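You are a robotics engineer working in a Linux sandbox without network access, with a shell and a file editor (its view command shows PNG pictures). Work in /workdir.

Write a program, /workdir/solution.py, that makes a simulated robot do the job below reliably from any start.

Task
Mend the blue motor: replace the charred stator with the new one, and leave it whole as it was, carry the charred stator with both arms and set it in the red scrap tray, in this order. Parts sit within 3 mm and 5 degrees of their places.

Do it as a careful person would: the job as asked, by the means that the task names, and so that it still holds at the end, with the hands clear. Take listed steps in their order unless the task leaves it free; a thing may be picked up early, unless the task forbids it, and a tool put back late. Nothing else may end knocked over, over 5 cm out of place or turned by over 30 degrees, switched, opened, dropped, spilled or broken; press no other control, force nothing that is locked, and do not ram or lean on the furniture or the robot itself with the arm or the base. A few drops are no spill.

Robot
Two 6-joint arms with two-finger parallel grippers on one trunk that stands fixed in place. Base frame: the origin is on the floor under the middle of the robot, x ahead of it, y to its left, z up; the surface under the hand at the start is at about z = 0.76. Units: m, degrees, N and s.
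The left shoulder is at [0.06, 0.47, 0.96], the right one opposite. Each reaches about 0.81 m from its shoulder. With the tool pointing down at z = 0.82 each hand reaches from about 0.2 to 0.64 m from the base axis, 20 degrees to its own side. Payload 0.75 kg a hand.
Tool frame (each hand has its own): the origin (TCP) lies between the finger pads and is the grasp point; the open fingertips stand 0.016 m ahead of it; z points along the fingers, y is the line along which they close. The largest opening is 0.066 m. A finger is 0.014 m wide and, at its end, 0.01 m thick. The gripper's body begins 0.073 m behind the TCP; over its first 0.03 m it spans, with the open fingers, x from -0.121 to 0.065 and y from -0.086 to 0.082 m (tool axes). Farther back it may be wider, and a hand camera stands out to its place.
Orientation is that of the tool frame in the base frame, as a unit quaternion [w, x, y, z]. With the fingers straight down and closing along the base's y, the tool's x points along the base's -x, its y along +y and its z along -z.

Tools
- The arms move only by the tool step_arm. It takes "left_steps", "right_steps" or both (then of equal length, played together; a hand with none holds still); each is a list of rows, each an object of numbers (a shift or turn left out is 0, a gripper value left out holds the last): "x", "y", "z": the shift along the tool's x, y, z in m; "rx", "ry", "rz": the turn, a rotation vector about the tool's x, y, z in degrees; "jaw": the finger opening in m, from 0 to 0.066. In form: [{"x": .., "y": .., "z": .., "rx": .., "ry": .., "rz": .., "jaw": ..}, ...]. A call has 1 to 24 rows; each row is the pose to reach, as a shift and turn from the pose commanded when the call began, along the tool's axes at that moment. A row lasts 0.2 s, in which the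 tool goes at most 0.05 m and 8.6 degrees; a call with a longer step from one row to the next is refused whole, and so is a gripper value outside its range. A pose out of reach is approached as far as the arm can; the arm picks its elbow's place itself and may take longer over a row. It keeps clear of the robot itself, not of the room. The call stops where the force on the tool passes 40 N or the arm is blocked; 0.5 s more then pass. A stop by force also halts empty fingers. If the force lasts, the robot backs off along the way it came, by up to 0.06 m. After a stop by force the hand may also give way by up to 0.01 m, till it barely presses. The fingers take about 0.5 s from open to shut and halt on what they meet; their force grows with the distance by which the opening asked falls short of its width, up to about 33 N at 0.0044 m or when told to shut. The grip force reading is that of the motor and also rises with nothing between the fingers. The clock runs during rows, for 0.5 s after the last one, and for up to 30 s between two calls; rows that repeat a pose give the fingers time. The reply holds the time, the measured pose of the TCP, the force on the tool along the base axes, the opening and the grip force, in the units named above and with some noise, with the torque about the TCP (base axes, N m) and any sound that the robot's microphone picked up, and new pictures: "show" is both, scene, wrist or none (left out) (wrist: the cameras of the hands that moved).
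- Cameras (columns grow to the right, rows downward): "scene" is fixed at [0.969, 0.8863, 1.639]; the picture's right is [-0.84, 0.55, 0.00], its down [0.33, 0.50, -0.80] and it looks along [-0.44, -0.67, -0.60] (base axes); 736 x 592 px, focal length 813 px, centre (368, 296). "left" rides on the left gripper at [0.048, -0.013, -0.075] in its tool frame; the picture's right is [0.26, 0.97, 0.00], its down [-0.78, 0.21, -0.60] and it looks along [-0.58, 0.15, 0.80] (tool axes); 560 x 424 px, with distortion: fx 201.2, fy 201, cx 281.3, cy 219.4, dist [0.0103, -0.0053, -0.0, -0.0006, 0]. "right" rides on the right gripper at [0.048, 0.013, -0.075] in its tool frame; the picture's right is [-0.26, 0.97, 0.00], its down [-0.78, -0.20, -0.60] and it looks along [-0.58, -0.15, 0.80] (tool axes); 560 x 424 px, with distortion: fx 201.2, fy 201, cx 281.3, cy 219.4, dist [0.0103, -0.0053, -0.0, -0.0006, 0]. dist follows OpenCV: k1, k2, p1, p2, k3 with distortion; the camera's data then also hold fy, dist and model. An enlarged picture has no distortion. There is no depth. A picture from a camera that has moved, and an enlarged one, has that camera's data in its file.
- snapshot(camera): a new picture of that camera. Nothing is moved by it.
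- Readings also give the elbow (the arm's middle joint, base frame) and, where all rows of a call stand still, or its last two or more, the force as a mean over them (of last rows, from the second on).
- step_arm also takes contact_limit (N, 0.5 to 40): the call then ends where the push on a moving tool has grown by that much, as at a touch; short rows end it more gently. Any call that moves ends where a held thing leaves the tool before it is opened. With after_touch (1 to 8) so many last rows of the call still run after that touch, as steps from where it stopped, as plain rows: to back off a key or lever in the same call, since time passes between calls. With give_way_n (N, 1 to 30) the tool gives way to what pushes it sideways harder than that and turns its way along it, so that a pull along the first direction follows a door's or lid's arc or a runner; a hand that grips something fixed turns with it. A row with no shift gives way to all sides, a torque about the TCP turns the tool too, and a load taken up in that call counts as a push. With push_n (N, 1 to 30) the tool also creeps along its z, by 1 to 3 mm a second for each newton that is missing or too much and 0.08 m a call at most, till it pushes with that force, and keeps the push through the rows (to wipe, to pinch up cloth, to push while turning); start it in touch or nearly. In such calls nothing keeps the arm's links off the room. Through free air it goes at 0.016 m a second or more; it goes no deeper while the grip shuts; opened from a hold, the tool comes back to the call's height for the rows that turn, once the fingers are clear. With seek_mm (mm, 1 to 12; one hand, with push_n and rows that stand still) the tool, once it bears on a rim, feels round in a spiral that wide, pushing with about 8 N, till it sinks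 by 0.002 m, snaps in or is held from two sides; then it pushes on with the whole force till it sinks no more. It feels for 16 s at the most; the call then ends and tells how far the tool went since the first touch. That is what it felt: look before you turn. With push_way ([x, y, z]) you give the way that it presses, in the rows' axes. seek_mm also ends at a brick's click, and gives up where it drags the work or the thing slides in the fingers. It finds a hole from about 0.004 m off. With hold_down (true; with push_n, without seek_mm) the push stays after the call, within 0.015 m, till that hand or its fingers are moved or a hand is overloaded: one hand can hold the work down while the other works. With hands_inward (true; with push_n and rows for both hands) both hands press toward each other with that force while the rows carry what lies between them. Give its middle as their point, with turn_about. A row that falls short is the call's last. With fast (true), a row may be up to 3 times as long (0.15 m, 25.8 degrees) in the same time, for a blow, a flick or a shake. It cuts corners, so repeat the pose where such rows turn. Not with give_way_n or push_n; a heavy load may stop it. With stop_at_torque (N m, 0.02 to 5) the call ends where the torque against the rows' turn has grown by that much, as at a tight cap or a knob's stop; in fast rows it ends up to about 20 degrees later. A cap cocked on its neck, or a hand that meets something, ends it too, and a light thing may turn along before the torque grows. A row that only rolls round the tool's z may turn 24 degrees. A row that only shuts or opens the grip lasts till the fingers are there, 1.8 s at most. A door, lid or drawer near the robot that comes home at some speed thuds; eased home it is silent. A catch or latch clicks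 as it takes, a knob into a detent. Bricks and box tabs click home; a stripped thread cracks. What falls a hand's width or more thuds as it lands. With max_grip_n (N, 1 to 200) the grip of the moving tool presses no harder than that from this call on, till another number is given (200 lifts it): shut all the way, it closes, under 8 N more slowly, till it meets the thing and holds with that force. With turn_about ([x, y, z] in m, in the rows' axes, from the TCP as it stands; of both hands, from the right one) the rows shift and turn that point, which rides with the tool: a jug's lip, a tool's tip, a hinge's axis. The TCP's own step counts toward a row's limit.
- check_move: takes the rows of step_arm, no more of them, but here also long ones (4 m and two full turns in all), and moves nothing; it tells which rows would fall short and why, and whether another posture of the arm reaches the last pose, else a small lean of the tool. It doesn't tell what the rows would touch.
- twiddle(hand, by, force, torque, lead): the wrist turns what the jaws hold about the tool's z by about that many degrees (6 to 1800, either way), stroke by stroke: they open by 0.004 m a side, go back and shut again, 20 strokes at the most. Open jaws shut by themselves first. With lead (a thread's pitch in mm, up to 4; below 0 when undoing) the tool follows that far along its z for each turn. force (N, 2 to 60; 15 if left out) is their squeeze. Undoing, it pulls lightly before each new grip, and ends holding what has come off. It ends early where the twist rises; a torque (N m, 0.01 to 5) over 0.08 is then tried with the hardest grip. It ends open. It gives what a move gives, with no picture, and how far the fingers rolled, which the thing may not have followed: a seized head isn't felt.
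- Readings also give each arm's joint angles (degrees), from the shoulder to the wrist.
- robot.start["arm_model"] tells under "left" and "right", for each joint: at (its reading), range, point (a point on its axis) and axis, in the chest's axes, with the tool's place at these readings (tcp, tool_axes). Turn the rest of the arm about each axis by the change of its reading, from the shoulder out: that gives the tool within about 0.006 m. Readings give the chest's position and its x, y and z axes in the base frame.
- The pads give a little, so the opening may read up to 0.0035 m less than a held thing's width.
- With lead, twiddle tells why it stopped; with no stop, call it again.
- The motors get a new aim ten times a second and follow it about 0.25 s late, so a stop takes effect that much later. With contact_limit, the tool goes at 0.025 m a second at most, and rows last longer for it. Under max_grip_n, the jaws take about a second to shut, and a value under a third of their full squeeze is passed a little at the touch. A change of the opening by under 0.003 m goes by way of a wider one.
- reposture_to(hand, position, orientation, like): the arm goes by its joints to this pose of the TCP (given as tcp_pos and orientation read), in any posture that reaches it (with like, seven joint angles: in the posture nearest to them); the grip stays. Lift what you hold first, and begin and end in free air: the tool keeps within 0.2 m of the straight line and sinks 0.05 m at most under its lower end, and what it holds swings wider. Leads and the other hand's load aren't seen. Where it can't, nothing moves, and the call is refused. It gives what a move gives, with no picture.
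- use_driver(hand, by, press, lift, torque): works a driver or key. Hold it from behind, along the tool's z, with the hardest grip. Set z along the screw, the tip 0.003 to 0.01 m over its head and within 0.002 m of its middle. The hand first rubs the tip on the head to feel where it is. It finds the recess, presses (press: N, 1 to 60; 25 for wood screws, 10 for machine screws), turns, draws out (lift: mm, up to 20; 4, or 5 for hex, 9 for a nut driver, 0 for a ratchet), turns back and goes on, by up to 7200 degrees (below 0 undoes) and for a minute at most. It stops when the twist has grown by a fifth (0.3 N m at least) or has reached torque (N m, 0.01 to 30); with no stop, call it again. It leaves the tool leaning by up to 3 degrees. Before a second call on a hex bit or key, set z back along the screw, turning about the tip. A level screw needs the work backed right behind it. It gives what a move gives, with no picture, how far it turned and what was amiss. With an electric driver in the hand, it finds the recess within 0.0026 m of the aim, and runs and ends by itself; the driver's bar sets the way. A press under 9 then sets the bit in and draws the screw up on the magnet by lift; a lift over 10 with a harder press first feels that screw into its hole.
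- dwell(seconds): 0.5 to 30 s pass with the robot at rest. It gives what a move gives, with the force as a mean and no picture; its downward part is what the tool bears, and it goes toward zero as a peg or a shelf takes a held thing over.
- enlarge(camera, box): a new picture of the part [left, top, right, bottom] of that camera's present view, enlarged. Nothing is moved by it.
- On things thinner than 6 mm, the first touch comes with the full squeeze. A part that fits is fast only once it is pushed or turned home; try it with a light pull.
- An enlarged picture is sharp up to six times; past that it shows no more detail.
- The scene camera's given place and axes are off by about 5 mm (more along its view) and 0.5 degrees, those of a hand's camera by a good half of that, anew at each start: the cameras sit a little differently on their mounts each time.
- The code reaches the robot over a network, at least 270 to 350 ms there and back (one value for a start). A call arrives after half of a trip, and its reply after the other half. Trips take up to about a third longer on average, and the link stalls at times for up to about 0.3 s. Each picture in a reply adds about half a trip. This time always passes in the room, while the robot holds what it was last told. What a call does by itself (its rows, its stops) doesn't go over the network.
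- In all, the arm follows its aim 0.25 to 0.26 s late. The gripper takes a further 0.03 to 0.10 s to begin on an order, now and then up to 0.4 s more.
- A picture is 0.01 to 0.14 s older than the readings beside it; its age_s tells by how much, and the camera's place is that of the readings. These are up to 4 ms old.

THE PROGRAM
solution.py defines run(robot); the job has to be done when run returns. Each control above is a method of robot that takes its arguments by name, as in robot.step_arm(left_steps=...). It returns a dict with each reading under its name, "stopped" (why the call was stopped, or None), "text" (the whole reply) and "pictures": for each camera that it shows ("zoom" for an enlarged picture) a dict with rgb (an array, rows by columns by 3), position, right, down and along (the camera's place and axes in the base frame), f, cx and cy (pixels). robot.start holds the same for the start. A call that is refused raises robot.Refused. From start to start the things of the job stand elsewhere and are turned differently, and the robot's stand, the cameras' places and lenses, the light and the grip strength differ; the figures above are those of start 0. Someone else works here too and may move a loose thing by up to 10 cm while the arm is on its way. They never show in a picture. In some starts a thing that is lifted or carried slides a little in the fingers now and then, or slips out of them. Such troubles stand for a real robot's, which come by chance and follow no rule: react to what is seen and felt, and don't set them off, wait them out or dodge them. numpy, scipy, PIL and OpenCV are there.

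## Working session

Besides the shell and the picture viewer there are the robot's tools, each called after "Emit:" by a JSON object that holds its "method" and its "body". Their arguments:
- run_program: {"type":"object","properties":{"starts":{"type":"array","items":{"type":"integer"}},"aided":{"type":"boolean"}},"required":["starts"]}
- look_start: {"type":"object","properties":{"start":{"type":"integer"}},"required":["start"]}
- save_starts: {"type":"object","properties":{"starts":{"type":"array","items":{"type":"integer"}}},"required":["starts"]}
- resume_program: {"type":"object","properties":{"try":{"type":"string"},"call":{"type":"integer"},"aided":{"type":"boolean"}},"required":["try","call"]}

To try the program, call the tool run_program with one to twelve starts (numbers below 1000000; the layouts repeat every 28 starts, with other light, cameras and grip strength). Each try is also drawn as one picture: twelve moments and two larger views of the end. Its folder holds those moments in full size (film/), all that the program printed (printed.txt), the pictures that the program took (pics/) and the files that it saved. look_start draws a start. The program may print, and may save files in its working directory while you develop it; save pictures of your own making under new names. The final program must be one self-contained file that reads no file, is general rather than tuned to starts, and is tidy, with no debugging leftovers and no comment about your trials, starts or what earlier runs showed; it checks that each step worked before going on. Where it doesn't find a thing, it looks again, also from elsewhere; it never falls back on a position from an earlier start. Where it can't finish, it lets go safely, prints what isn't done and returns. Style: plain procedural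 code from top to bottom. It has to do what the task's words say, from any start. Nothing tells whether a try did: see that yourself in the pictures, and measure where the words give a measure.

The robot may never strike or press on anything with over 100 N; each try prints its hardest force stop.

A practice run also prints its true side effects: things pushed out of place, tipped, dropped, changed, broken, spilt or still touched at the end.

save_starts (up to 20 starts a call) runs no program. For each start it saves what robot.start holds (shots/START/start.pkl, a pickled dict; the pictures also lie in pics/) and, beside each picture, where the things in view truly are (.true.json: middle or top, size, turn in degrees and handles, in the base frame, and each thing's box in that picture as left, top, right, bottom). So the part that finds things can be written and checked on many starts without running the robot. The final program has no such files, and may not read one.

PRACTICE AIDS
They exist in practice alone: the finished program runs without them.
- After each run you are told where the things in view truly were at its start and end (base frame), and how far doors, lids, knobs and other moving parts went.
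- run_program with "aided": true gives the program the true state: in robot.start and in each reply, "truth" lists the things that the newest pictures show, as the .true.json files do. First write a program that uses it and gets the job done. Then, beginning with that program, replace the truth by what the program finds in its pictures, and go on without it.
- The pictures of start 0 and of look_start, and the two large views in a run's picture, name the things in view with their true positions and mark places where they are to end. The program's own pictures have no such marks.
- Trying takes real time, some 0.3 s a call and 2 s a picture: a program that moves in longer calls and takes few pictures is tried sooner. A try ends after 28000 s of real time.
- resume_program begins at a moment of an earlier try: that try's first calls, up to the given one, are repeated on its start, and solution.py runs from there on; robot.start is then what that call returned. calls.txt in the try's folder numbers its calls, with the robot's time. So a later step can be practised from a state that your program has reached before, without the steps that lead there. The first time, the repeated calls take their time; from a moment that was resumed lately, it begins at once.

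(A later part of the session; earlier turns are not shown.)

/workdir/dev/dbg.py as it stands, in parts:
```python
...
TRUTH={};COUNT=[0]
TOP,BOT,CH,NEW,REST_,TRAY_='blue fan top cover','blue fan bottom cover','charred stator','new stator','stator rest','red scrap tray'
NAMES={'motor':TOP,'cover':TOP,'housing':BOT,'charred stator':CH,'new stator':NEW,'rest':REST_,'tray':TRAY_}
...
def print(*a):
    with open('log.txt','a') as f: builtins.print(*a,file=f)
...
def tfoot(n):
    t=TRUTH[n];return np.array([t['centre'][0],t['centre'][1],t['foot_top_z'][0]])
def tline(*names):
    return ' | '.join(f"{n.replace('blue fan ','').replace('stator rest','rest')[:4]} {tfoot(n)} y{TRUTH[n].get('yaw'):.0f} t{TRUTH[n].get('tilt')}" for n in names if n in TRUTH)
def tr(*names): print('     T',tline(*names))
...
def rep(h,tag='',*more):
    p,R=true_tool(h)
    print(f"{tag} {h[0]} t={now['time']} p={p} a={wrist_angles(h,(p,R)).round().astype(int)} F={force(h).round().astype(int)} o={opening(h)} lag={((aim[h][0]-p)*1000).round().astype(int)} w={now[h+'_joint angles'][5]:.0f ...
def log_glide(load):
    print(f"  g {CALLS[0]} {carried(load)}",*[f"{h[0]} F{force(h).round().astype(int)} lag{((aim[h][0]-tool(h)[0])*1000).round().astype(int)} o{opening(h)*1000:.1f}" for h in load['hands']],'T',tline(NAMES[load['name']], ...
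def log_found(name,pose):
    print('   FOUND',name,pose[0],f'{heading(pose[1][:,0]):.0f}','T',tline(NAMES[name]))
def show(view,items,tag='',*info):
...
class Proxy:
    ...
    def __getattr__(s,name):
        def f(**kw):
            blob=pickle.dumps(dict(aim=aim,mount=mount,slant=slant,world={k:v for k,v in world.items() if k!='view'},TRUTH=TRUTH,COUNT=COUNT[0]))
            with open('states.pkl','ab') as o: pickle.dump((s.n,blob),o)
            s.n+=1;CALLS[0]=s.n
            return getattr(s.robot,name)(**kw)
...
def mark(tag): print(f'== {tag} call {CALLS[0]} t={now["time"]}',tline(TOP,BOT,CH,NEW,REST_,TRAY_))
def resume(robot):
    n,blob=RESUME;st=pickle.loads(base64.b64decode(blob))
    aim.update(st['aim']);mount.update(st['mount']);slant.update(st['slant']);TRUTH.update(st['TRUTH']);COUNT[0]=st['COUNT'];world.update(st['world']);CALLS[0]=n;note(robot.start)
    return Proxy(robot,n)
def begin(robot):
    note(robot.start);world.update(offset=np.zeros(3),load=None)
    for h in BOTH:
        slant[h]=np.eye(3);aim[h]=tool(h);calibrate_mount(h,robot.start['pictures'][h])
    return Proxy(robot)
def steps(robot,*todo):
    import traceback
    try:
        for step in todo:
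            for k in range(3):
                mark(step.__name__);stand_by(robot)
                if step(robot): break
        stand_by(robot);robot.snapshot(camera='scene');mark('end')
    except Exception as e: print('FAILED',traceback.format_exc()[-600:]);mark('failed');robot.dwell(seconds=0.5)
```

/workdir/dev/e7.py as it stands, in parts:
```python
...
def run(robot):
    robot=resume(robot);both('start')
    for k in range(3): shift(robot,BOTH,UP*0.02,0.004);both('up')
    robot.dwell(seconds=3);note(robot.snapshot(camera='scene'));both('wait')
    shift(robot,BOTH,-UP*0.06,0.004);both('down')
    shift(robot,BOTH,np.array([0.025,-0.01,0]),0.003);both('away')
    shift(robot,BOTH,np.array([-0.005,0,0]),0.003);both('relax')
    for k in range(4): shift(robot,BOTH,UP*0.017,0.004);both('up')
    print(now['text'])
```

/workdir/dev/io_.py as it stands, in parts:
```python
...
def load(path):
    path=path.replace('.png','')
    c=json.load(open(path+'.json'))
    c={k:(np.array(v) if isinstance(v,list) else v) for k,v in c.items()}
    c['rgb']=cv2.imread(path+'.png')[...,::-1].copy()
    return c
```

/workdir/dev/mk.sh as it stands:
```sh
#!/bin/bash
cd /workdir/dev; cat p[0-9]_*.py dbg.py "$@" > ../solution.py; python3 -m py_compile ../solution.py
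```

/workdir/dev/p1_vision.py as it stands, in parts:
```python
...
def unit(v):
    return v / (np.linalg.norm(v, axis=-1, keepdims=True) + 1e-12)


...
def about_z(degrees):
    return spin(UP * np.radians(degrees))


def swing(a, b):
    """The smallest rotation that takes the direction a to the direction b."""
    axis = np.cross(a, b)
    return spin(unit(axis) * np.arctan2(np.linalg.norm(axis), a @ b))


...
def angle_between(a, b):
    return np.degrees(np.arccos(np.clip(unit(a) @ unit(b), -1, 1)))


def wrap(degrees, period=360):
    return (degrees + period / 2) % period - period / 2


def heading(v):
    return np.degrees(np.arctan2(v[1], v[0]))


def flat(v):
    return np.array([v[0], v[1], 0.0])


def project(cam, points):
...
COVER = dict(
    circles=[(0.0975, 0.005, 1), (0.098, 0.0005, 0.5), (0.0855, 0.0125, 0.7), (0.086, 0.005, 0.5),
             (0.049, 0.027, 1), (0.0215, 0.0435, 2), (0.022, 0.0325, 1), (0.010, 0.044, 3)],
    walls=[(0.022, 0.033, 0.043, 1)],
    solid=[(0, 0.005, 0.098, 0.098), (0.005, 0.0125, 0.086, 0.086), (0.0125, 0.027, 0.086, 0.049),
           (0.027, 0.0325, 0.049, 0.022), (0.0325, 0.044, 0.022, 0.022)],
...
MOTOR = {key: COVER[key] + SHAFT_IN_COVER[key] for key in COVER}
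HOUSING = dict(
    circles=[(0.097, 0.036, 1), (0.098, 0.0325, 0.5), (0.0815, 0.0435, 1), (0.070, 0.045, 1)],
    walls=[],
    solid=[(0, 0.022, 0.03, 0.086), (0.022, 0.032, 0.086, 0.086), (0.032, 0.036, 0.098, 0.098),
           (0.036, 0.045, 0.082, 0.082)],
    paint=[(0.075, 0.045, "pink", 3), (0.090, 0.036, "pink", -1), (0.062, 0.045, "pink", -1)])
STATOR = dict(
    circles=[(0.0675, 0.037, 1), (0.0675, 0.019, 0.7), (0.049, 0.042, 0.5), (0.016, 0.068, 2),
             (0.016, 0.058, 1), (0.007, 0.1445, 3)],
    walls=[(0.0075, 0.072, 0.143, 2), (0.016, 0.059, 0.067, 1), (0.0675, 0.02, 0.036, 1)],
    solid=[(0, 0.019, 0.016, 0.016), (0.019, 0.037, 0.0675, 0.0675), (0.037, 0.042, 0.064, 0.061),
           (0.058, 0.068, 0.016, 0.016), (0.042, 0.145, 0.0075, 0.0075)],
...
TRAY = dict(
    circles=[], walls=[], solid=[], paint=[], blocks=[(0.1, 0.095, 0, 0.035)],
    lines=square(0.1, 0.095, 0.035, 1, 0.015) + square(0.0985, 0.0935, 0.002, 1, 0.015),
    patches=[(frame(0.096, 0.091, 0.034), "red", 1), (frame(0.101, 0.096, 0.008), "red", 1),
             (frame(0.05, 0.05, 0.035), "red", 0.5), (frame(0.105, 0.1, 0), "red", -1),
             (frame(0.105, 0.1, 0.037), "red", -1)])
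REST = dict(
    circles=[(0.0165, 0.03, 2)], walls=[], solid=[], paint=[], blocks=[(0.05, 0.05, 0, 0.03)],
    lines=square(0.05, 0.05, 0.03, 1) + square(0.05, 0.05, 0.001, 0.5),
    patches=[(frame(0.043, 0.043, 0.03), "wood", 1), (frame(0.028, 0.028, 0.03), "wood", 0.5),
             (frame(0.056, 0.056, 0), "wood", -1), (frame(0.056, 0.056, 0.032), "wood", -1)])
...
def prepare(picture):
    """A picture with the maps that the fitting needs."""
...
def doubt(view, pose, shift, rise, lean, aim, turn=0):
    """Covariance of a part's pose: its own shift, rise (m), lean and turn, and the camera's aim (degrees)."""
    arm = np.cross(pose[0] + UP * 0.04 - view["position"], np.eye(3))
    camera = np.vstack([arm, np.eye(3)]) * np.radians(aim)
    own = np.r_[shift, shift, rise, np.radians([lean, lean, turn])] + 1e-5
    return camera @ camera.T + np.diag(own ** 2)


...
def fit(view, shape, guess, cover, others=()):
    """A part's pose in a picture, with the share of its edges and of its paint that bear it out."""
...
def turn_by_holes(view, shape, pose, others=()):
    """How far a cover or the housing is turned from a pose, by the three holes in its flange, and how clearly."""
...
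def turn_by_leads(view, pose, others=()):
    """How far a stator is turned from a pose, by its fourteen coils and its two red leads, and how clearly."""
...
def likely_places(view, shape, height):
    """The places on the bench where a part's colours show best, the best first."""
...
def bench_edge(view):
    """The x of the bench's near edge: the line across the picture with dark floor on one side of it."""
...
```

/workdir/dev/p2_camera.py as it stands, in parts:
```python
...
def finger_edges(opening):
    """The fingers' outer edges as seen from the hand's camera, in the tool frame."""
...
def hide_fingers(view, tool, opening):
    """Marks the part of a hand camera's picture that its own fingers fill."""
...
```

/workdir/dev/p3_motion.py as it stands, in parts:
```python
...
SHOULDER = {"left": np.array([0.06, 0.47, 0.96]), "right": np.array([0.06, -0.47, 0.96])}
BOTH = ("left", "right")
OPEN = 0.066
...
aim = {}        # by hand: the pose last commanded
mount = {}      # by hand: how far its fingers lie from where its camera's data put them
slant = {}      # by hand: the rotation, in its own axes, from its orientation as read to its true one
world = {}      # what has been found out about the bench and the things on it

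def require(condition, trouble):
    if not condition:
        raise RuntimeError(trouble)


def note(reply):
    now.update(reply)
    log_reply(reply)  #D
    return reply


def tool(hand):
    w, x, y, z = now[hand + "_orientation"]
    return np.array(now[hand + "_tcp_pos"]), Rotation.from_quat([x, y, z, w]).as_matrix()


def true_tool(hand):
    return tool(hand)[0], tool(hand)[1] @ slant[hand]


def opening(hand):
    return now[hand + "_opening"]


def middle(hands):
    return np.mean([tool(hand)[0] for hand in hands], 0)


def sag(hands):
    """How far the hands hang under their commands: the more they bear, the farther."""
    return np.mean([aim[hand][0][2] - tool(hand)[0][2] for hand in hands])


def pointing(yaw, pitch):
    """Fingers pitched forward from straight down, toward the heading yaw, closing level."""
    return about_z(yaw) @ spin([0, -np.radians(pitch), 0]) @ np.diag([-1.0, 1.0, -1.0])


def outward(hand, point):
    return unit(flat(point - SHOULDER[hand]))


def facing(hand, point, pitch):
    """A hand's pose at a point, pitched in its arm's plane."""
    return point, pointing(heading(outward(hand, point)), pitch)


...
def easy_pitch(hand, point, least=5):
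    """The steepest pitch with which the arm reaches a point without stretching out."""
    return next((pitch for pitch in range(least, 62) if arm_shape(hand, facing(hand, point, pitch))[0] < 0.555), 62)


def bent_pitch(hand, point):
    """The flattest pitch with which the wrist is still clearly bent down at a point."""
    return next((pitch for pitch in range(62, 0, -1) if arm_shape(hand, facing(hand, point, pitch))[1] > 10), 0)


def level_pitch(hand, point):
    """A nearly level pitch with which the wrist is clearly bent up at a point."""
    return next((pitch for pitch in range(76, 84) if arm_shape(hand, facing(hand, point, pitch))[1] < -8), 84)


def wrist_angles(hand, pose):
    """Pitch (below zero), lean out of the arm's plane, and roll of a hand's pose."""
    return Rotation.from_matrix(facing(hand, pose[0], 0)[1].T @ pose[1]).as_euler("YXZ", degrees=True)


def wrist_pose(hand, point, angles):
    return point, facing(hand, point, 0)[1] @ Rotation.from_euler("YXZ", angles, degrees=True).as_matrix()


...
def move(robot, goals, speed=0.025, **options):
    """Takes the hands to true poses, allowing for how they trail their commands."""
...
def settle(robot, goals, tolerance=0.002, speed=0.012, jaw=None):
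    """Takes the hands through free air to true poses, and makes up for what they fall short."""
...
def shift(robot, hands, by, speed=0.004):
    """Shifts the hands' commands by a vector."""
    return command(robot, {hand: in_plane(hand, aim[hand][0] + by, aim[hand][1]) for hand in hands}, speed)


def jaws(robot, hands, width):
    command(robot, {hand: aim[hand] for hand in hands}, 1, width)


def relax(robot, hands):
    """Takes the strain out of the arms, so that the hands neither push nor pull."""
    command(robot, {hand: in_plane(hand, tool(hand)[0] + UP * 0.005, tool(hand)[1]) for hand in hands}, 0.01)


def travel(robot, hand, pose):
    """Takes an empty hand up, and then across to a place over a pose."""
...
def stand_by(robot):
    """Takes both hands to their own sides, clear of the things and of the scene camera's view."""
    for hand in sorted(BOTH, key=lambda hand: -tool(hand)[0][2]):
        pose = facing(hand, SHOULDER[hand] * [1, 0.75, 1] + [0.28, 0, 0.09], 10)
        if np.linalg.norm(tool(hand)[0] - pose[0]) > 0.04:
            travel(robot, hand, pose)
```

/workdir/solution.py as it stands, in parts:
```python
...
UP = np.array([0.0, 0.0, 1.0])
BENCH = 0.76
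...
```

```bash
cd /workdir; cp -r dev /tmp/dev_bak1; cat > dev/p4_look.py <<'E'
# ---------------------------------------------------------------- looking

SHAPES = {"motor": MOTOR, "cover": COVER, "housing": HOUSING, "new stator": STATOR, "charred stator": STATOR,
          "rest": REST, "tray": TRAY}


def upright(point, yaw=0.0):
    return point, about_z(yaw)


def at_height(point, height):
    return flat(point) + UP * height


def gap(a, b):
    return np.linalg.norm(flat(a - b))


def yaw_of(pose):
    return heading(pose[1][:, 0])


def lean_of(pose):
    return angle_between(pose[1][:, 2], UP)


def has_corners(name):
    return "blocks" in SHAPES[name]


def others(name):
    """The things that may hide a part."""
    return [(SHAPES[other], pose) for other, pose in places.items() if other != name]


def scene_view(robot, point=None, half=0.14):
    """The scene camera's picture, or an enlarged one around a point, placed as the hands found it."""
    if point is None:
        picture = note(robot.snapshot(camera="scene"))["pictures"]["scene"]
        world["camera"] = {key: picture[key] for key in ("position", "right", "down", "along", "f", "cx", "cy")}
        world["corner"] = np.array(picture["rgb"].shape[1::-1])
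    else:
        camera, point = world["camera"], point - world["offset"]
        size = camera["f"] * half / ((point - camera["position"]) @ camera["along"]) * np.array([1, 0.8])
        corner = np.clip(project(camera, point) - size, 0, world["corner"] - 2 * size)
        box = [int(x) for x in np.r_[corner, corner + 2 * size]]
        picture = note(robot.enlarge(camera="scene", box=box))["pictures"]["zoom"]
    return prepare(dict(picture, position=picture["position"] + world["offset"]))


def locate(view, name, guess, lean):
    """A part's pose in a scene picture, at the height of the guess, and how well the picture bears it out."""
    shape, hiding = SHAPES[name], others(name)
    cover = doubt(view, guess, 0.012, 0.008, lean, 0, 14 * has_corners(name))
    pose, share, paint = fit(view, shape, guess, cover, hiding)
    turn, clear = 0, 0
    if name == "new stator":
        turn, clear = turn_by_leads(view, pose, hiding)
    elif name in ("motor", "cover", "housing"):
        turn, clear = turn_by_holes(view, shape, pose, hiding)
    show(view, [(shape, pose)], name, share, paint, clear)  #D
    ray = pose[0] + pose[1][:, 2] * 0.04 - view["position"]
    point = pose[0] + ray * (guess[0][2] - pose[0][2]) / ray[2]
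    return (point, pose[1] @ about_z(turn * (clear > 1.3))), share + paint


def look_at(robot, name, guess):
    """A part's pose near a guess, upright unless the picture plainly shows it leaning, or None."""
    view = scene_view(robot, guess[0] + UP * 0.04, 0.2 if name == "tray" else 0.15)
    pose, merit = locate(view, name, guess, 0.2)
    if SHAPES[name] is STATOR:
        leaning, better = locate(view, name, guess, 5)
        if lean_of(leaning) > 3 and better > merit + 0.03:
            pose, merit = leaning, better
    return pose if merit > 1.1 else None


def find(robot, name, height):
    """The pose of a standing part: where it was last, else wherever the scene camera shows it."""
    yaw = yaw_of(places[name]) if name in places else -90
    guesses = [at_height(places[name][0], height)] if name in places else []
    twins = [pose[0] for shape, pose in others(name) if shape is SHAPES[name]]
    for again in range(3):
        for guess in guesses:
            pose = look_at(robot, name, upright(guess, yaw))
            if pose and all(gap(pose[0], twin) > 0.06 for twin in twins):
                places[name] = pose
                log_found(name, pose)  #D
                return pose
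        require(again < 2, f"the {name} isn't seen")
        guesses = likely_places(scene_view(robot), SHAPES[name], height)


def hand_view(robot, hand):
    """A new picture from a hand's camera, placed by the fingers' mount and the hand's true orientation."""
    view = prepare(note(robot.snapshot(camera=hand))["pictures"][hand])
    point, turn = tool(hand)
    error = turn @ slant[hand] @ turn.T
    view["position"] = point + error @ (view["position"] - point - turn @ mount[hand])
    for axis in ("right", "down", "along"):
        view[axis] = error @ view[axis]
    hide_fingers(view, true_tool(hand), opening(hand))
    return view


def calibrate_mount(hand, picture):
    point, turn = tool(hand)
    pose = fit(prepare(picture), finger_edges(opening(hand)), (point, turn), np.diag([0.003] * 3 + [1e-4] * 3) ** 2)[0]
    mount[hand] = (pose[0] - point) @ turn


def sight(robot, hand, name, guess, rough=False):
    """Where a standing part is for this hand; the way its axis shows corrects the hand's slant."""
    view, point = hand_view(robot, hand), tool(hand)[0]
    cover = doubt(view, guess, 0.02 if rough else 0.005, 0.008 if rough else 0.004, 0.3, 3 if rough else 1.5,
                  4 * has_corners(name))
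    by = guess[0] - places[name][0]
    pose, share, paint = fit(view, SHAPES[name], guess, cover, [(s, (p[0] + by, p[1])) for s, p in others(name)])
    show(view, [(SHAPES[name], pose)], hand, share, paint)  #D
    require(share > 0.35 and share + paint > 0.8, f"the {hand} hand doesn't see the {name}")
    level = swing(pose[1][:, 2], guess[1][:, 2])
    slant[hand] = tool(hand)[1].T @ level @ true_tool(hand)[1]
    return point + level @ (pose[0] - point), level @ pose[1]
E
cat > dev/p5_hands.py <<'E'
# ---------------------------------------------------------------- gripping and dragging

HIGH_GRIP, LOW_GRIP = 0.134, 0.087      # where the hands hold a stator's shaft, over its foot


def on_axis(pose, height):
    return pose[0] + height * pose[1][:, 2]


def grip_pitch(hand, point, level):
    return level_pitch(hand, at_height(point, 0.89)) if level else bent_pitch(hand, at_height(point, 0.89))


def shaft_pose(hand, stator, height, level, back=0.0):
    """A hand's pose for gripping a shaft from the side, or that far back from it."""
    point = on_axis(stator, height) + back * (0.4 * UP - outward(hand, stator[0]))
    turn = facing(hand, point, grip_pitch(hand, point, level))[1]
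    return point - 0.002 * turn[:, 0], turn


def near_shaft(robot, name, grips, backs):
    """Brings the hands close to a stator; tells where each sees it. grips: by hand, (height, level)."""
    seen = {hand: places[name] for hand in grips}
    for hand in grips:
        travel(robot, hand, shaft_pose(hand, seen[hand], *grips[hand], 0.13))
    for back in backs:
        settle(robot, {hand: shaft_pose(hand, seen[hand], *grips[hand], back) for hand in grips}, 0.02, 0.02, 0.04)
        seen = {hand: sight(robot, hand, name, seen[hand], back > 0.1) for hand in grips}
    return seen


def grip_shaft(robot, name, grips):
    seen = near_shaft(robot, name, grips, (0.12, 0.05, 0.02))
    settle(robot, {hand: shaft_pose(hand, seen[hand], *grips[hand]) for hand in grips}, 0.0025)
    for hand in grips: rep(hand, "at shaft", shaft_pose(hand, seen[hand], *grips[hand])[0])  #D
    jaws(robot, grips, 0)
    require(all(0.012 < opening(hand) < 0.017 for hand in grips), "the fingers missed the shaft")


def leave_shaft(robot, hands):
    relax(robot, hands)
    jaws(robot, hands, 0.04)
    world["load"] = None
    move(robot, {hand: (tool(hand)[0] + UP * 0.035 - 0.07 * outward(hand, tool(hand)[0]), true_tool(hand)[1])
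                 for hand in hands}, 0.012)


def touch_down(robot, hand, point, press=0.008):
    """Lowers a hand over a point until it bears on what is under it."""
    for _ in range(10):
        before = tool(hand)[0]
        shift(robot, [hand], 0.8 * flat(point - before) - UP * 0.006)
        rep(hand, "down")  #D
        if tool(hand)[0][2] > before[2] - 0.002 and sag([hand]) < -press:
            return
    require(False, "the fingers find nothing to bear on")


def hover_over(robot, name, heights, pitch, yaw=None):
    """Brings the right hand down over a round part, by these heights over its foot; tells where it sees the part."""
    hand, seen = "right", places[name]
    for height in heights:
        point = seen[0] + UP * height
        pose = facing(hand, point, max(pitch, easy_pitch(hand, point, 0)))
        if height == heights[0]:
            travel(robot, hand, pose)
        elif yaw is not None:
            pose = point, pointing(yaw, pitch)
        settle(robot, {hand: pose}, 0.02, 0.02, OPEN)
        seen = sight(robot, hand, name, seen, height == heights[0])
    return seen


def grip_hub(robot, name, pitch, yaw=None):
    """Grips the cover's hub from above with the right hand."""
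    hand, foot = "right", hover_over(robot, name, (0.2, 0.14, 0.075), pitch, yaw)[0]
    turn = facing(hand, foot, pitch)[1] if yaw is None else pointing(yaw, pitch)
    point = foot + UP * 0.036 - 0.011 * turn[:, 2] - 0.0034 * turn[:, 0]
    settle(robot, {hand: (point + UP * 0.006, turn)}, jaw=0.056)
    touch_down(robot, hand, point, 0.005)
    jaws(robot, [hand], 0)
    rep(hand, "hub")  #D
    require(0.04 < opening(hand) < 0.047, "the fingers missed the cover's hub")


def slide(robot, hand, by, twist=0.0, tolerance=0.0035):
    """Drags what a hand holds over the bench, and then takes the sideways strain out of the arm."""
    goal, turn = tool(hand)[0] + by, about_z(twist) @ true_tool(hand)[1]
    for gain in (1.0, 0.7, 0.7, 0.8, 1.0, 1.0, 1.0):
        miss = flat(goal - tool(hand)[0])
        if np.linalg.norm(miss) < tolerance or miss @ by < 0:
            break
        stopped = move(robot, {hand: (tool(hand)[0] + gain * miss, turn)}, 0.004)
        rep(hand, "slide", goal)  #D
        if stopped:
            break
    shift(robot, [hand], flat(tool(hand)[0] - aim[hand][0]), 0.01)


def drag_tray(robot, by, twist=0.0):
    """Pinches the tray's left wall, where the pull passes through its middle, and drags it."""
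    hand, tray, ahead = "left", places["tray"], np.clip(0.1 * by[0] / (by[1] + 1e-9), -0.03, 0.06)

    def pinch_pose(height, back=0.0):
        turn = about_z(wrap(yaw_of(tray), 90))
        return tray[0] + turn @ [ahead - back, 0.0985 - back / 4, height], turn @ pointing(0, 24)

    travel(robot, hand, pinch_pose(0.2, 0.13))
    for height, back in ((0.2, 0.13), (0.11, 0.05)):
        settle(robot, {hand: pinch_pose(height, back)}, 0.02, 0.02, 0.034)
        tray = sight(robot, hand, "tray", tray, height == 0.2)
    settle(robot, {hand: pinch_pose(0.065)}, 0.003, 0.02)
    settle(robot, {hand: pinch_pose(0.031)}, 0.003, 0.008)
    jaws(robot, [hand], 0)
    rep(hand, "tray")  #D
    require(0.0012 < opening(hand) < 0.007, "the fingers missed the tray's wall")
    lever = flat(tool(hand)[0] - tray[0])
    slide(robot, hand, by + about_z(twist) @ lever - lever, twist, 0.006)
    jaws(robot, [hand], 0.02)
    places["tray"] = upright(places["tray"][0] + by, yaw_of(places["tray"]) + twist)


def drag_empty_rest(robot, by):
    """Sets the shut fingertips in the rest's hole and drags it."""
    rest = places["rest"]
    hand = "left" if rest[0][1] + by[1] / 2 > 0 else "right"
    pitch = max(easy_pitch(hand, point + UP * 0.04) for point in (rest[0], rest[0] + by))
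    for height, back in ((0.16, 0.09), (0.09, 0.03)):
        pose = facing(hand, rest[0] + UP * height - back * outward(hand, rest[0]), pitch)
        if height == 0.16:
            travel(robot, hand, pose)
        settle(robot, {hand: pose}, 0.02, 0.02, OPEN)
        rest = sight(robot, hand, "rest", rest, height == 0.16)
    turn = facing(hand, rest[0], pitch)[1]
    point = rest[0] + UP * 0.03 - 0.012 * turn[:, 2] - 0.0034 * turn[:, 0]
    settle(robot, {hand: (point + UP * 0.012, turn)}, 0.003, jaw=0.0)
    touch_down(robot, hand, point, 0.006)
    slide(robot, hand, by + 0.008 * unit(by), 0, 0.006)
    places["rest"] = upright(places["rest"][0] + by, yaw_of(places["rest"]))


# ---------------------------------------------------------------- carrying
# A load is a dict: its name, its hands, the upper one of them, their offset from its foot and their wrist angles.

def carried(load):
    """Where the foot of a load is."""
    return middle(load["hands"]) - load["offset"]


def glide(robot, load, by, speed=0.003):
    """Shifts a load. A cover keeps its turn; round a shaft the hands follow their arms."""
    goals = {}
    for hand in load["hands"]:
        point = tool(hand)[0] + by
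        if "turn" not in load and np.linalg.norm(by[:2]) > 0.02:
            load[hand][0] = -grip_pitch(hand, point, hand != load["upper"])
        goals[hand] = (point, load["turn"]) if "turn" in load else wrist_pose(hand, point, load[hand])
    stopped = move(robot, goals, speed)
    log_glide(load)  #D
    places[load["name"]] = upright(carried(load), yaw_of(places[load["name"]]))
    require(all(opening(hand) > load["width"] for hand in goals), f"the {load['name']} slipped out of the fingers")
    return stopped


def take_stator(robot, name, upper):
    """Grips a stator's shaft with both hands, one over the other, and stands it upright if it leans."""
    stator, lower_hand = places[name], "left" if upper == "right" else "right"
    grips = {upper: (HIGH_GRIP, False), lower_hand: (LOW_GRIP, True)}
    grip_shaft(robot, name, grips)
    if lean_of(stator) > 2:
        move(robot, {hand: (tool(hand)[0] - flat(stator[1][:, 2]) * (grips[hand][0] - 0.028), true_tool(hand)[1])
                     for hand in BOTH}, 0.003)
    foot = at_height(on_axis(stator, 0.028), stator[0][2])
    world["load"] = dict({hand: wrist_angles(hand, true_tool(hand)) for hand in BOTH},
                         name=name, hands=BOTH, upper=upper, offset=middle(BOTH) - foot, width=0.011)
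    return world["load"]


def take_cover(robot, name, pitch, yaw=None):
    grip_hub(robot, name, pitch, yaw)
    world["load"] = dict(name=name, hands=["right"], upper="right", offset=tool("right")[0] - places[name][0],
                         turn=true_tool("right")[1], width=0.038)
    return world["load"]


def leave_cover(robot):
    relax(robot, ["right"])
    jaws(robot, ["right"], 0.06)
    world["load"] = None


def hoist(robot, load, height):
    """Lifts by short steps. Far out the shoulders can't lift a stator, so the elbows do, on a slant away from them."""
    start = carried(load)
    far = sum(gap(start, SHOULDER[hand]) for hand in load["hands"]) > 1.29
    for _ in range(16):
        foot = carried(load)
        if foot[2] > height - 0.003:
            return
        rise = min(height - foot[2] + 0.002, 0.048 - sag(load["hands"]), 0.022 if "turn" not in load else 0.05)
        drift = flat(start - foot) + outward(load["upper"], start) * 0.5 * far * (foot[2] + 0.012 - start[2])
        glide(robot, load, UP * rise + 0.7 * drift, 0.004)
    require(False, f"the {load['name']} doesn't come up")


def carry(robot, load, target, tolerance=0.003, stride=0.06, speed=0.003):
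    """Takes a load level to a place."""
    for _ in range(12):
        miss = target - carried(load)
        distance = np.linalg.norm(miss[:2])
        if distance < tolerance:
            return
        rise = np.clip(miss[2], -0.004, min(0.01, 0.045 - sag(load["hands"])))
        glide(robot, load, flat(miss) * min(1, stride / distance) + UP * rise, speed)
    require(distance < 0.01, f"the {load['name']} doesn't get to its place")


def lower(robot, load, target, stride=0.025, press=0.006):
    """Lowers a load over a place until it stands on something; tells how far over that place its foot is."""
    for _ in range(30):
        before = carried(load)
        step = np.clip(before[2] - target[2] - 0.004, 0.007, stride)
        glide(robot, load, 0.7 * flat(target - before) - UP * step)
        if carried(load)[2] > before[2] - 0.002 and sag(load["hands"]) < -press:
            break
    return carried(load)[2] - target[2]
E
python3 - <<'E'
p='/workdir/dev/p3_motion.py';s=open(p).read()
s=s.replace('''world = {}      # what has been found out about the bench and the things on it''','''places = {}     # by name: the pose in which a thing was last seen or left
homes = {}      # by name: the pose in which a thing stood before it was first touched
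world = {}      # the bench's edge, the scene camera's data and the load in the hands''')
open(p,'w').write(s)
E
sed -n '/== pop/,/== take_out/p' runs/029_start0/log.txt | cut -c1-200; sed -n '/== over/,$p' runs/029_start0/log.txt | cut -c1-220; head -14 runs/030_start0/log.txt | cut -c1-220
```

```text
== pop call 66 t=94.4 top  [ 0.432 -0.142  0.796] y-89 t0 | bott [ 0.432 -0.142  0.76 ] y-89 t0 | char [ 0.432 -0.142  0.765] y-89 t0 | new  [ 0.547 -0.003  0.781] y-56 t0 | rest [ 0.547 -0.003  0.76 
  g 67 [ 0.4264 -0.1434  0.7959] r F[ 1  0 14] lag[ 1 -3 -2] o43.6 T top  [ 0.432 -0.142  0.796] y-89 t0 | bott [ 0.432 -0.142  0.76 ] y-89 t0
  g 68 [ 0.4261 -0.1434  0.7963] r F[5 6 7] lag[ 3 -5  4] o43.6 T top  [ 0.432 -0.142  0.796] y-89 t0 | bott [ 0.432 -0.142  0.76 ] y-89 t0
  g 69 [ 0.4259 -0.1436  0.7963] r F[ 9 11  1] lag[ 6 -7 10] o43.6 T top  [ 0.432 -0.142  0.796] y-89 t0 | bott [ 0.432 -0.142  0.76 ] y-89 t0
  g 70 [ 0.4252 -0.145   0.7966] r F[ 8 11 -5] lag[ 8 -8 16] o43.6 T top  [ 0.431 -0.143  0.796] y-89 t0 | bott [ 0.431 -0.143  0.76 ] y-89 t0
  g 71 [ 0.4239 -0.1487  0.7967] r F[  3   6 -10] lag[12 -6 22] o43.6 T top  [ 0.43  -0.147  0.796] y-89 t0 | bott [ 0.43  -0.147  0.76 ] y-89 t0
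  g 72 [ 0.4241 -0.1499  0.7967] r F[  6  10 -12] lag[15 -6 28] o43.6 T top  [ 0.43  -0.148  0.796] y-88 t0 | bott [ 0.43  -0.148  0.76 ] y-88 t0
  g 73 [ 0.4247 -0.151   0.7966] r F[  6  10 -15] lag[17 -4 34] o43.6 T top  [ 0.431 -0.149  0.796] y-88 t0 | bott [ 0.431 -0.149  0.76 ] y-88 t0
  g 74 [ 0.4266 -0.153   0.7966] r F[ 10  13 -15] lag[17 -2 40] o43.6 T top  [ 0.433 -0.151  0.796] y-89 t0 | bott [ 0.433 -0.151  0.76 ] y-89 t0
   TEXT 106.9 heard: pop
  g 75 [ 0.434  -0.1551  0.816 ] r F[ 2  3 -7] lag[12  2 26] o43.2 T top  [ 0.441 -0.153  0.81 ] y-90 t2 | bott [ 0.434 -0.152  0.76 ] y-89 t0
  g 76 [ 0.4314 -0.1531  0.816 ] r F[ 0  1 -5] lag[ 7  2 18] o43.2 T top  [ 0.438 -0.151  0.811] y-89 t2 | bott [ 0.434 -0.152  0.76 ] y-89 t0
  g 77 [ 0.4277 -0.1555  0.8204] r F[ 0  0 -9] lag[ 6  4 24] o43.2 T top  [ 0.433 -0.154  0.819] y-89 t0 | bott [ 0.434 -0.152  0.76 ] y-89 t0
  g 78 [ 0.4282 -0.1553  0.8533] r F[ 1  1 -9] lag[ 4  7 27] o43.2 T top  [ 0.434 -0.153  0.852] y-88 t0 | bott [ 0.434 -0.152  0.76 ] y-89 t0
  g 79 [ 0.428  -0.1507  0.895 ] r F[ 2  1 -8] lag[ 3  4 28] o43.2 T top  [ 0.433 -0.148  0.893] y-88 t1 | bott [ 0.434 -0.152  0.76 ] y-89 t0
  g 80 [ 0.4287 -0.1505  0.9311] r F[ 1  2 -8] lag[ 1  2 28] o43.2 T top  [ 0.434 -0.148  0.929] y-88 t1 | bott [ 0.434 -0.152  0.76 ] y-89 t0
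  g 81 [ 0.4933 -0.3789  0.9405] r F[ 5  2 -4] lag[ 1  1 18] o43.2 T top  [ 0.5   -0.374  0.933] y-88 t3 | bott [ 0.434 -0.152  0.76 ] y-89 t0
  g 82 [ 0.4931 -0.3813  0.7997] r F[2 0 1] lag[2 2 3] o43.2 T top  [ 0.501 -0.379  0.791] y-89 t4 | bott [ 0.434 -0.152  0.76 ] y-89 t0
  g 83 [ 0.4881 -0.3815  0.7698] r F[-8 -2  0] lag[8 3 8] o43.2 T top  [ 0.494 -0.379  0.767] y-89 t1 | bott [ 0.434 -0.152  0.76 ] y-89 t0
  g 84 [ 0.4928 -0.3799  0.763 ] r F[-6 -1 -1] lag[7 2 8] o43.2 T top  [ 0.5   -0.378  0.759] y-89 t1 | bott [ 0.434 -0.152  0.76 ] y-89 t0
  g 85 [ 0.4954 -0.3787  0.7604] r F[-8 -1  9] lag[6 1 4] o43.2 T top  [ 0.502 -0.377  0.76 ] y-89 t0 | bott [ 0.434 -0.152  0.76 ] y-89 t0
  g 86 [ 0.4974 -0.3782  0.7604] r F[-9 -2 16] lag[ 3  0 -3] o43.2 T top  [ 0.504 -0.377  0.76 ] y-89 t0 | bott [ 0.434 -0.152  0.76 ] y-89 t0
  g 87 [ 0.4987 -0.3781  0.76  ] r F[-11  -2  26] lag[ -1  -2 -10] o43.2 T top  [ 0.505 -0.376  0.76 ] y-88 t0 | bott [ 0.434 -0.152  0.76 ] y-89 t0
== take_out_charred call 88 t=136.8 top  [ 0.505 -0.375  0.76 ] y-88 t0 | bott [ 0.434 -0.152  0.76 ] y-89 t0 | char [ 0.434 -0.152  0.765] y-89 t0 | new  [ 0.547 -0.003  0.781] y-56 t0 | rest [ 0.547
== over call 153 t=259.1 top  [ 0.505 -0.375  0.76 ] y-88 t0 | bott [ 0.431 -0.151  0.76 ] y-89 t0 | char [0.434 0.086 0.76 ] y-80 t0 | new  [ 0.43  -0.151  0.817] y-70 t0 | rest [ 0.55  -0.005  0.76 ] y-55 t0 | red  [0.
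  g 154 [ 0.4251 -0.1557  0.8095] l F[-2  3  1] lag[ 4  0 10] o14.3 r F[ 1  0 -5] lag[ 1  7 15] o14.5 T new  [ 0.432 -0.155  0.804] y-71 t1 | bott [ 0.431 -0.151  0.76 ] y-89 t0
  g 155 [ 0.4226 -0.1545  0.7954] l F[-1  1  0] lag[ 6  1 12] o14.3 r F[-4 -5 -5] lag[ 4  8 18] o14.5 T new  [ 0.429 -0.154  0.791] y-71 t0 | bott [ 0.431 -0.151  0.76 ] y-89 t0
  g 156 [ 0.4235 -0.1534  0.7942] l F[-2  2  0] lag[ 7  1 16] o14.3 r F[-2 -4 -8] lag[ 5  8 22] o14.5 T new  [ 0.43  -0.153  0.789] y-71 t1 | bott [ 0.431 -0.151  0.76 ] y-89 t0
   V 33 c157 scene 0.63 0.90 [ 0.4242 -0.1544  0.791 ] lean [0.5 0.8]
hover [ 0.4263 -0.1503  0.7942] [ 0.4235 -0.1534  0.7942] [ 0.4253 -0.1525  0.765 ] 1.5265166939098684
  g 158 [ 0.4267 -0.1499  0.7937] l F[-8 13 -3] lag[ 5 -1 21] o14.3 r F[  2   2 -14] lag[ 4  6 26] o14.5 T new  [ 0.43  -0.153  0.789] y-71 t1 | bott [ 0.431 -0.151  0.76 ] y-89 t0
  g 159 [ 0.4264 -0.1515  0.7961] l F[-6 10 -2] lag[ 4 -3 23] o14.3 r F[  7   5 -17] lag[ 3  5 28] o14.5 T new  [ 0.43  -0.155  0.791] y-72 t1 | bott [ 0.431 -0.151  0.76 ] y-89 t0
  g 160 [ 0.4255 -0.1535  0.798 ] l F[-2  2  0] lag[ 4 -1 23] o14.3 r F[  7   6 -18] lag[ 3  6 28] o14.5 T new  [ 0.429 -0.157  0.793] y-72 t1 | bott [ 0.431 -0.151  0.76 ] y-89 t0
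  g 161 [ 0.4263 -0.1546  0.8001] l F[-1  3  2] lag[ 4  1 12] o14.3 r F[ 2  1 -6] lag[ 1  7 18] o14.5 T new  [ 0.43  -0.157  0.796] y-72 t1 | bott [ 0.431 -0.151  0.76 ] y-89 t0
  g 162 [ 0.424  -0.1531  0.7948] l F[-3  4  1] lag[ 5  1 10] o14.3 r F[-1 -2 -4] lag[ 3  7 15] o14.5 T new  [ 0.427 -0.155  0.791] y-72 t0 | bott [ 0.431 -0.151  0.76 ] y-89 t0
  g 163 [ 0.4251 -0.1526  0.7865] l F[-2  2  2] lag[ 4  1 10] o14.3 r F[ 0 -1 -4] lag[ 3  7 16] o14.5 T new  [ 0.428 -0.155  0.783] y-72 t0 | bott [ 0.43  -0.153  0.76 ] y-89 t0
  g 164 [ 0.4244 -0.1529  0.7781] l F[-1 -1  2] lag[ 5  1 11] o14.3 r F[-2 -4 -2] lag[ 4  8 16] o14.5 T new  [ 0.428 -0.156  0.774] y-72 t1 | bott [ 0.429 -0.154  0.76 ] y-89 t0
  g 165 [ 0.4261 -0.153   0.775 ] l F[-2  3  6] lag[4 1 6] o14.3 r F[-7 -5  3] lag[ 3  8 11] o14.5 T new  [ 0.429 -0.156  0.77 ] y-72 t1 | bott [ 0.429 -0.154  0.76 ] y-89 t0
  g 166 [ 0.4283 -0.1519  0.7747] l F[-6 11  8] lag[ 1  0 -1] o14.3 r F[-6 -7  8] lag[1 8 4] o14.4 T new  [ 0.43  -0.155  0.769] y-73 t2 | bott [ 0.429 -0.154  0.76 ] y-89 t0
  g 167 [ 0.4297 -0.151   0.7746] l F[-6 12 10] lag[-3 -1 -8] o14.4 r F[-6 -7 12] lag[-3  6 -3] o14.4 T new  [ 0.431 -0.155  0.768] y-74 t2 | bott [ 0.429 -0.154  0.76 ] y-89 t0
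  g 168 [ 0.431  -0.1507  0.7744] l F[-2  5 13] lag[ -8  -2 -15] o14.5 r F[-6 -8 17] lag[-7  5 -9] o14.4 T new  [ 0.432 -0.154  0.767] y-74 t3 | bott [ 0.429 -0.154  0.76 ] y-89 t0
left over 0.009449999999999958
== end call 176 t=294.0 top  [ 0.505 -0.375  0.76 ] y-88 t0 | bott [ 0.429 -0.153  0.76 ] y-89 t0 | char [0.434 0.086 0.76 ] y-80 t0 | new  [ 0.43  -0.145  0.757] y-72 t8 | rest [ 0.55  -0.005  0.76 ] y-55 t0 | red  [0.5
  g 165 [ 0.4262 -0.1532  0.775 ] l F[-2  3  5] lag[4 1 6] o14.2 r F[-5 -5  4] lag[ 3  9 11] o14.4 T new  [ 0.43  -0.157  0.77 ] y-72 t1 | bott [ 0.43  -0.154  0.76 ] y-89 t0
  g 166 [ 0.4269 -0.153   0.7749] l F[-1  3  6] lag[3 1 4] o14.2 r F[-6 -7  5] lag[2 8 9] o14.5 T new  [ 0.43  -0.156  0.77 ] y-72 t1 | bott [ 0.43  -0.154  0.76 ] y-89 t0
  g 167 [ 0.4345 -0.1515  0.7747] l F[-8 14  6] lag[ 3 -1  4] o14.3 r F[-9 -8  4] lag[4 7 9] o14.5 T new  [ 0.436 -0.155  0.767] y-74 t3 | bott [ 0.433 -0.155  0.76 ] y-89 t0
  g 168 [ 0.4351 -0.1476  0.7741] l F[ 3 -7  6] lag[0 0 5] o14.3 r F[-6 -8  4] lag[ 1 10 10] o14.5 T new  [ 0.436 -0.153  0.764] y-74 t4 | bott [ 0.433 -0.155  0.76 ] y-89 t0
  g 169 [ 0.4327 -0.1448  0.7736] l F[ 6 -8  6] lag[-3 -1  6] o14.3 r F[-1 -4 -1] lag[-3 10 10] o14.4 T new  [ 0.435 -0.151  0.763] y-74 t5 | bott [ 0.433 -0.155  0.76 ] y-89 t0
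  g 170 [ 0.4248 -0.1461  0.7686] l F[ 3 -6  2] lag[ 0 -1 11] o14.2 r F[ 4  1 -7] lag[-2  8 15] o14.5 T new  [ 0.429 -0.151  0.762] y-75 t3 | bott [ 0.431 -0.154  0.76 ] y-89 t0
  g 171 [ 0.4218 -0.1492  0.7688] l F[-6 11  3] lag[ 1 -3 11] o14.1 r F[ 6  2 -8] lag[-2  5 15] o14.4 T new  [ 0.427 -0.153  0.762] y-75 t2 | bott [ 0.429 -0.155  0.76 ] y-89 t0
  g 172 [ 0.4234 -0.1536  0.7684] l F[-8 14  4] lag[ 2 -3 11] o14.1 r F[ 8  4 -8] lag[-1  3 15] o14.4 T new  [ 0.428 -0.156  0.763] y-76 t1 | bott [ 0.429 -0.155  0.76 ] y-89 t0
  g 173 [ 0.4262 -0.1571  0.7684] l F[-9 15  4] lag[ 4 -1 11] o14.1 r F[ 0  2 -7] lag[ 3  3 15] o14.7 T new  [ 0.43  -0.158  0.763] y-76 t2 | bott [ 0.43  -0.156  0.76 ] y-90 t0
  g 174 [ 0.4295 -0.1571  0.7683] l F[-8 15  3] lag[ 6  1 11] o14.1 r F[-7 -6  0] lag[ 5  5 15] o14.7 T new  [ 0.432 -0.159  0.762] y-76 t2 | bott [ 0.431 -0.157  0.76 ] y-90 t0
  g 175 [ 0.4327 -0.1546  0.7685] l F[ 4 -8  5] lag[ 5  3 11] o14.2 r F[-8 -9  0] lag[ 5  9 15] o14.7 T new  [ 0.435 -0.157  0.763] y-76 t1 | bott [ 0.433 -0.156  0.76 ] y-90 t0
  g 176 [ 0.4352 -0.1531  0.7682] l F[-5  7  3] lag[ 7  2 11] o14.2 r F[-9 -8  0] lag[ 6  8 15] o14.7 T new  [ 0.437 -0.156  0.763] y-76 t1 | bott [ 0.436 -0.156  0.76 ] y-90 t0
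  g 177 [ 0.4352 -0.1469  0.7687] l F[  6 -11   3] lag[ 3  3 11] o14.2 r F[-6 -7  2] lag[ 2 11 15] o14.5 T new  [ 0.438 -0.151  0.761] y-76 t3 | bott [ 0.437 -0.155  0.76 ] y-90 t0
  g 178 [ 0.4313 -0.1422  0.769 ] l F[  7 -13   3] lag[ 0  1 11] o14.2 r F[ 1 -1 -3] lag[-3 11 14] o14.6 T new  [ 0.436 -0.148  0.76 ] y-75 t5 | bott [ 0.437 -0.154  0.76 ] y-89 t0
```

```bash
cd /workdir; cat > dev/p6_job.py <<'E'
# ---------------------------------------------------------------- the job
# Each step looks first and returns True if its work is done; else it works, and is called again to check.

IN_MOTOR, ON_REST, IN_TRAY, ON_MOTOR = 0.765, 0.781, 0.764, 0.796       # the heights of the parts' feet


def spot(name, height=BENCH):
    """A working place. Both arms can lift a stator only close to the bench's edge, midway between them."""
    ahead, left = dict(motor=([0.05, 0.045, 0.035], [-0.15, -0.135, -0.125]),
                       rest=([0.165, 0.155, 0.145], [-0.005, 0.01, 0.02]),
                       cover=([0.11, 0.11, 0.11], [-0.38, -0.37, -0.36]),
                       aside=([0.04, 0.035, 0.025], [0.085, 0.095, 0.105]),
                       waiting=([0.035, 0.03, 0.025], [-0.02, -0.02, -0.025]),
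                       tray=([0.07, 0.06, 0.045], [0.185, 0.175, 0.16]))[name]
    edge, edges = world["edge"], [0.388, 0.438, 0.488]
    return np.array([edge + np.interp(edge, edges, ahead), np.interp(edge, edges, left), height])


def footing(point):
    """The height at which a stator's foot stands at a place."""
    for name, reach, height in (("housing", 0.05, IN_MOTOR), ("rest", 0.03, ON_REST), ("tray", 0.08, IN_TRAY)):
        if name in places and gap(point, places[name][0]) < reach:
            return height
    return BENCH


def find_stator(robot, name):
    if name == "new stator" and "rest" not in places:
        return find(robot, name, ON_REST)
    stator = find(robot, name, footing(places[name][0]))
    return stator if abs(stator[0][2] - footing(stator[0])) < 0.002 else find(robot, name, footing(stator[0]))


def get_bearings(robot):
    """Ties the scene camera to the hands by the new stator, which all three see, and finds the bench's edge."""
    scene_view(robot)
    find_stator(robot, "new stator")
    seen = near_shaft(robot, "new stator", {hand: (HIGH_GRIP, False) for hand in BOTH}, (0.12, 0.05))
    stator = find_stator(robot, "new stator")
    offset = flat((seen["left"][0] + seen["right"][0]) / 2 - stator[0])
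    require(np.linalg.norm(offset) < 0.06, "the cameras disagree about the new stator")
    world["offset"] = world["offset"] + offset
    places["new stator"] = stator[0] + offset, stator[1]
    stand_by(robot)
    world["edge"] = bench_edge(scene_view(robot))
    print("offset", offset, "edge", world["edge"], [seen[h][0] for h in BOTH])  #D
    return True


def clear_tray(robot):
    """Drags the tray left of the place where the charred stator is set aside."""
    tray = find(robot, "tray", BENCH)
    least = spot("aside")[1] + 0.18 + 0.1 * abs(np.sin(np.radians(wrap(yaw_of(tray), 90))))
    if tray[0][1] > least - 0.006:
        return True
    homes.setdefault("tray", tray)
    drag_tray(robot, np.array([0, least + 0.006 - tray[0][1], 0]))


def push_rest_back(robot):
    """Drags the new stator, on its rest, behind the places where the motor and the charred stator will stand."""
    stator = find_stator(robot, "new stator")
    if gap(stator[0], spot("rest")) < 0.009:
        return True
    grip_shaft(robot, "new stator", {"left": (LOW_GRIP, False)})
    homes.setdefault("rest", stator)
    slide(robot, "left", flat(spot("rest") - stator[0]))
    leave_shaft(robot, ["left"])
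    places["new stator"] = spot("rest", ON_REST), stator[1]


def pull_cover(robot, load):
    """Pulls straight up until the cover pops off, and then draws it off the shaft."""
    for _ in range(14):
        seat = carried(load)
        shift(robot, ["right"], UP * 0.006)
        log_glide(load)  #D
        if carried(load)[2] > ON_MOTOR + 0.005:
            break
    require(carried(load)[2] > ON_MOTOR + 0.005, "the cover doesn't come off")
    turn = places.pop("motor")[1]
    for name, height in (("housing", BENCH), ("charred stator", IN_MOTOR), ("cover", ON_MOTOR)):
        places[name] = at_height(seat, height), turn
    load["name"] = "cover"
    for height in (0.03, 0.06, 0.1, 0.135):
        glide(robot, load, 0.6 * flat(seat - carried(load)) + UP * (ON_MOTOR + height - carried(load)[2]), 0.005)


def open_motor(robot):
    """Drags the motor between the arms, pulls its cover off and lays that aside."""
    if "housing" in places:
        find(robot, "housing", BENCH)
        return True
    motor = find(robot, "motor", ON_MOTOR)
    target = spot("motor", ON_MOTOR) + 0.5 * flat(places["new stator"][0] - spot("rest")) + [0.002, 0.005, 0]
    pitch = max(easy_pitch("right", motor[0] + UP * 0.05), easy_pitch("right", target + UP * 0.19))
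    load = take_cover(robot, "motor", pitch)
    homes.setdefault("motor", motor)
    slide(robot, "right", target - motor[0])
    mark("pop")  #D
    pull_cover(robot, load)
    hoist(robot, load, ON_MOTOR + 0.13)
    carry(robot, load, spot("cover", ON_MOTOR + 0.135), 0.01, 0.3, 0.01)
    glide(robot, load, spot("cover", BENCH + 0.035) - carried(load), 0.01)
    lower(robot, load, spot("cover"))
    leave_cover(robot)


def shift_charred(robot, target, upper, clearance):
    """Carries the charred stator with both hands from where it was just found to a place."""
    load = take_stator(robot, "charred stator", upper)
    mark("gripped")  #D
    hoist(robot, load, clearance)
    carry(robot, load, at_height(target, clearance))
    lower(robot, load, target)
    leave_shaft(robot, BOTH)


def take_out_charred(robot):
    stator = find_stator(robot, "charred stator")
    if gap(stator[0], spot("aside")) < 0.02:
        return True
    shift_charred(robot, spot("aside"), "right", 0.82)


def feel_for_seat(robot, load):
    """Moves a stator that stands lightly on the rim of its seat round in a small circle, until it drops in."""
    rim, offset = carried(load)[2], np.zeros(3)
    for angle in range(0, 405, 45):
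        shift(robot, BOTH, 0.008 * about_z(angle)[:, 0] - offset)
        log_glide(load)  #D
        offset = 0.008 * about_z(angle)[:, 0]
        if carried(load)[2] < rim - 0.0035:
            break
    shift(robot, BOTH, -0.6 * offset)


def put_in_new(robot):
    """Sets the new stator on its seat at the bottom of the housing."""
    seat = at_height(find(robot, "housing", BENCH)[0], IN_MOTOR)
    stator = find_stator(robot, "new stator")
    if gap(stator[0], seat) < 0.0025 and lean_of(stator) < 2:
        return True
    load = take_stator(robot, "new stator", "left")
    places.setdefault("rest", (at_height(stator[0], BENCH), stator[1]))
    mark("gripped")  #D
    clearance = 0.82 if gap(stator[0], seat) > 0.01 else 0.78
    hoist(robot, load, clearance)
    carry(robot, load, at_height(seat, clearance))
    mark("over")  #D
    if 0.0065 < lower(robot, load, seat, 0.01, -0.011) < 0.016:
        feel_for_seat(robot, load)
    lower(robot, load, carried(load) - UP * 0.002, press=0.002)
    leave_shaft(robot, BOTH)


def turn_new(robot):
    """Turns the new stator on its seat, so that its leads lie as the old one's did."""
    housing, stator = find(robot, "housing", BENCH), find_stator(robot, "new stator")
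    require(gap(stator[0], housing[0]) < 0.003 and lean_of(stator) < 2, "the new stator isn't on its seat")
    twist = wrap(yaw_of(housing) - yaw_of(stator))
    if abs(twist) < 2.5:
        return True
    hand, twist = "right", np.clip(twist, -60, 60)
    pitch, yaw = easy_pitch(hand, stator[0] + UP * 0.14, 0), heading(outward(hand, stator[0])) - twist / 2
    seen = hover_over(robot, "new stator", (0.22, 0.18), pitch, yaw)
    turn = pointing(yaw, pitch)
    settle(robot, {hand: (on_axis(seen, 0.132) - 0.002 * turn[:, 0], turn)}, jaw=0.04)
    jaws(robot, [hand], 0)
    rep(hand, "tip")  #D
    require(0.012 < opening(hand) < 0.017, "the fingers missed the shaft")
    point, turn = true_tool(hand)
    for _ in range(2):
        move(robot, {hand: (point, about_z(twist) @ turn)})
        rep(hand, "turned"); tr(NEW, BOT)  #D
    jaws(robot, [hand], 0.04)


def close_motor(robot):
    """Sets the cover back over the shaft, hole over hole, and presses it home."""
    hand = "right"
    housing, cover = find(robot, "housing", BENCH), find(robot, "cover", BENCH)
    stator, twist = find_stator(robot, "new stator"), wrap(yaw_of(housing) - yaw_of(cover))
    pitch = max(easy_pitch(hand, cover[0] + UP * 0.05), easy_pitch(hand, housing[0] + UP * 0.22))
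    yaw = heading(outward(hand, housing[0]))
    seen = hover_over(robot, "new stator", (0.22, 0.19), pitch, yaw)
    print("tip seen", seen[0], tfoot(NEW) if TRUTH else 0)  #D
    load = take_cover(robot, "cover", pitch, yaw - twist)
    mark("cover gripped")  #D
    hoist(robot, load, ON_MOTOR + 0.135)
    load["turn"] = about_z(twist) @ load["turn"]
    carry(robot, load, at_height(stator[0], ON_MOTOR + 0.14), 0.01, 0.3, 0.01)
    mark("cover over")  #D
    view, guess = hand_view(robot, hand), upright(tool(hand)[0] - UP * 0.043)
    held, share, paint = fit(view, COVER, guess, doubt(view, guess, 0.005, 0.003, 2, 0))
    show(view, [(COVER, held)], "held", share, paint)  #D
    load["offset"] = tool(hand)[0] - on_axis(held, 0.04) + UP * 0.04
    target = at_height(seen[0], ON_MOTOR)
    carry(robot, load, target + UP * 0.125, 0.002)
    print("left over", lower(robot, load, target, 0.012))  #D
    mark("lowered")  #D
E
python3 - <<'E'
p='/workdir/dev/dbg.py';s=open(p).read()
s=s.replace("blob=pickle.dumps(dict(aim=aim,","blob=pickle.dumps(dict(places=places,homes=homes,aim=aim,")
s=s.replace("world.update(st['world']);","world.update(st['world']);places.update(st.get('places',{}));homes.update(st.get('homes',{}));")
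s=s.replace("for k in range(3):","for k in range(4):")
s=s.replace("""print('   FOUND',name,pose[0],f'{heading(pose[1][:,0]):.0f}','T',tline(NAMES[name]))""","""print('   FOUND',name,pose[0],f'y{yaw_of(pose):.1f} t{lean_of(pose):.1f}','T',tline(NAMES[name]))""")
open(p,'w').write(s)
E
cat > dev/e15.py <<'E'
def run(robot):
    robot=begin(robot)
    steps(robot,get_bearings,clear_tray,push_rest_back,open_motor,take_out_charred,put_in_new,turn_new)
    try: close_motor(robot)
    except Exception as e:
        import traceback;print('FAILED',traceback.format_exc()[-600:])
    robot.dwell(seconds=0.5)
E
dev/mk.sh e15.py
```

```text
(no output)
```

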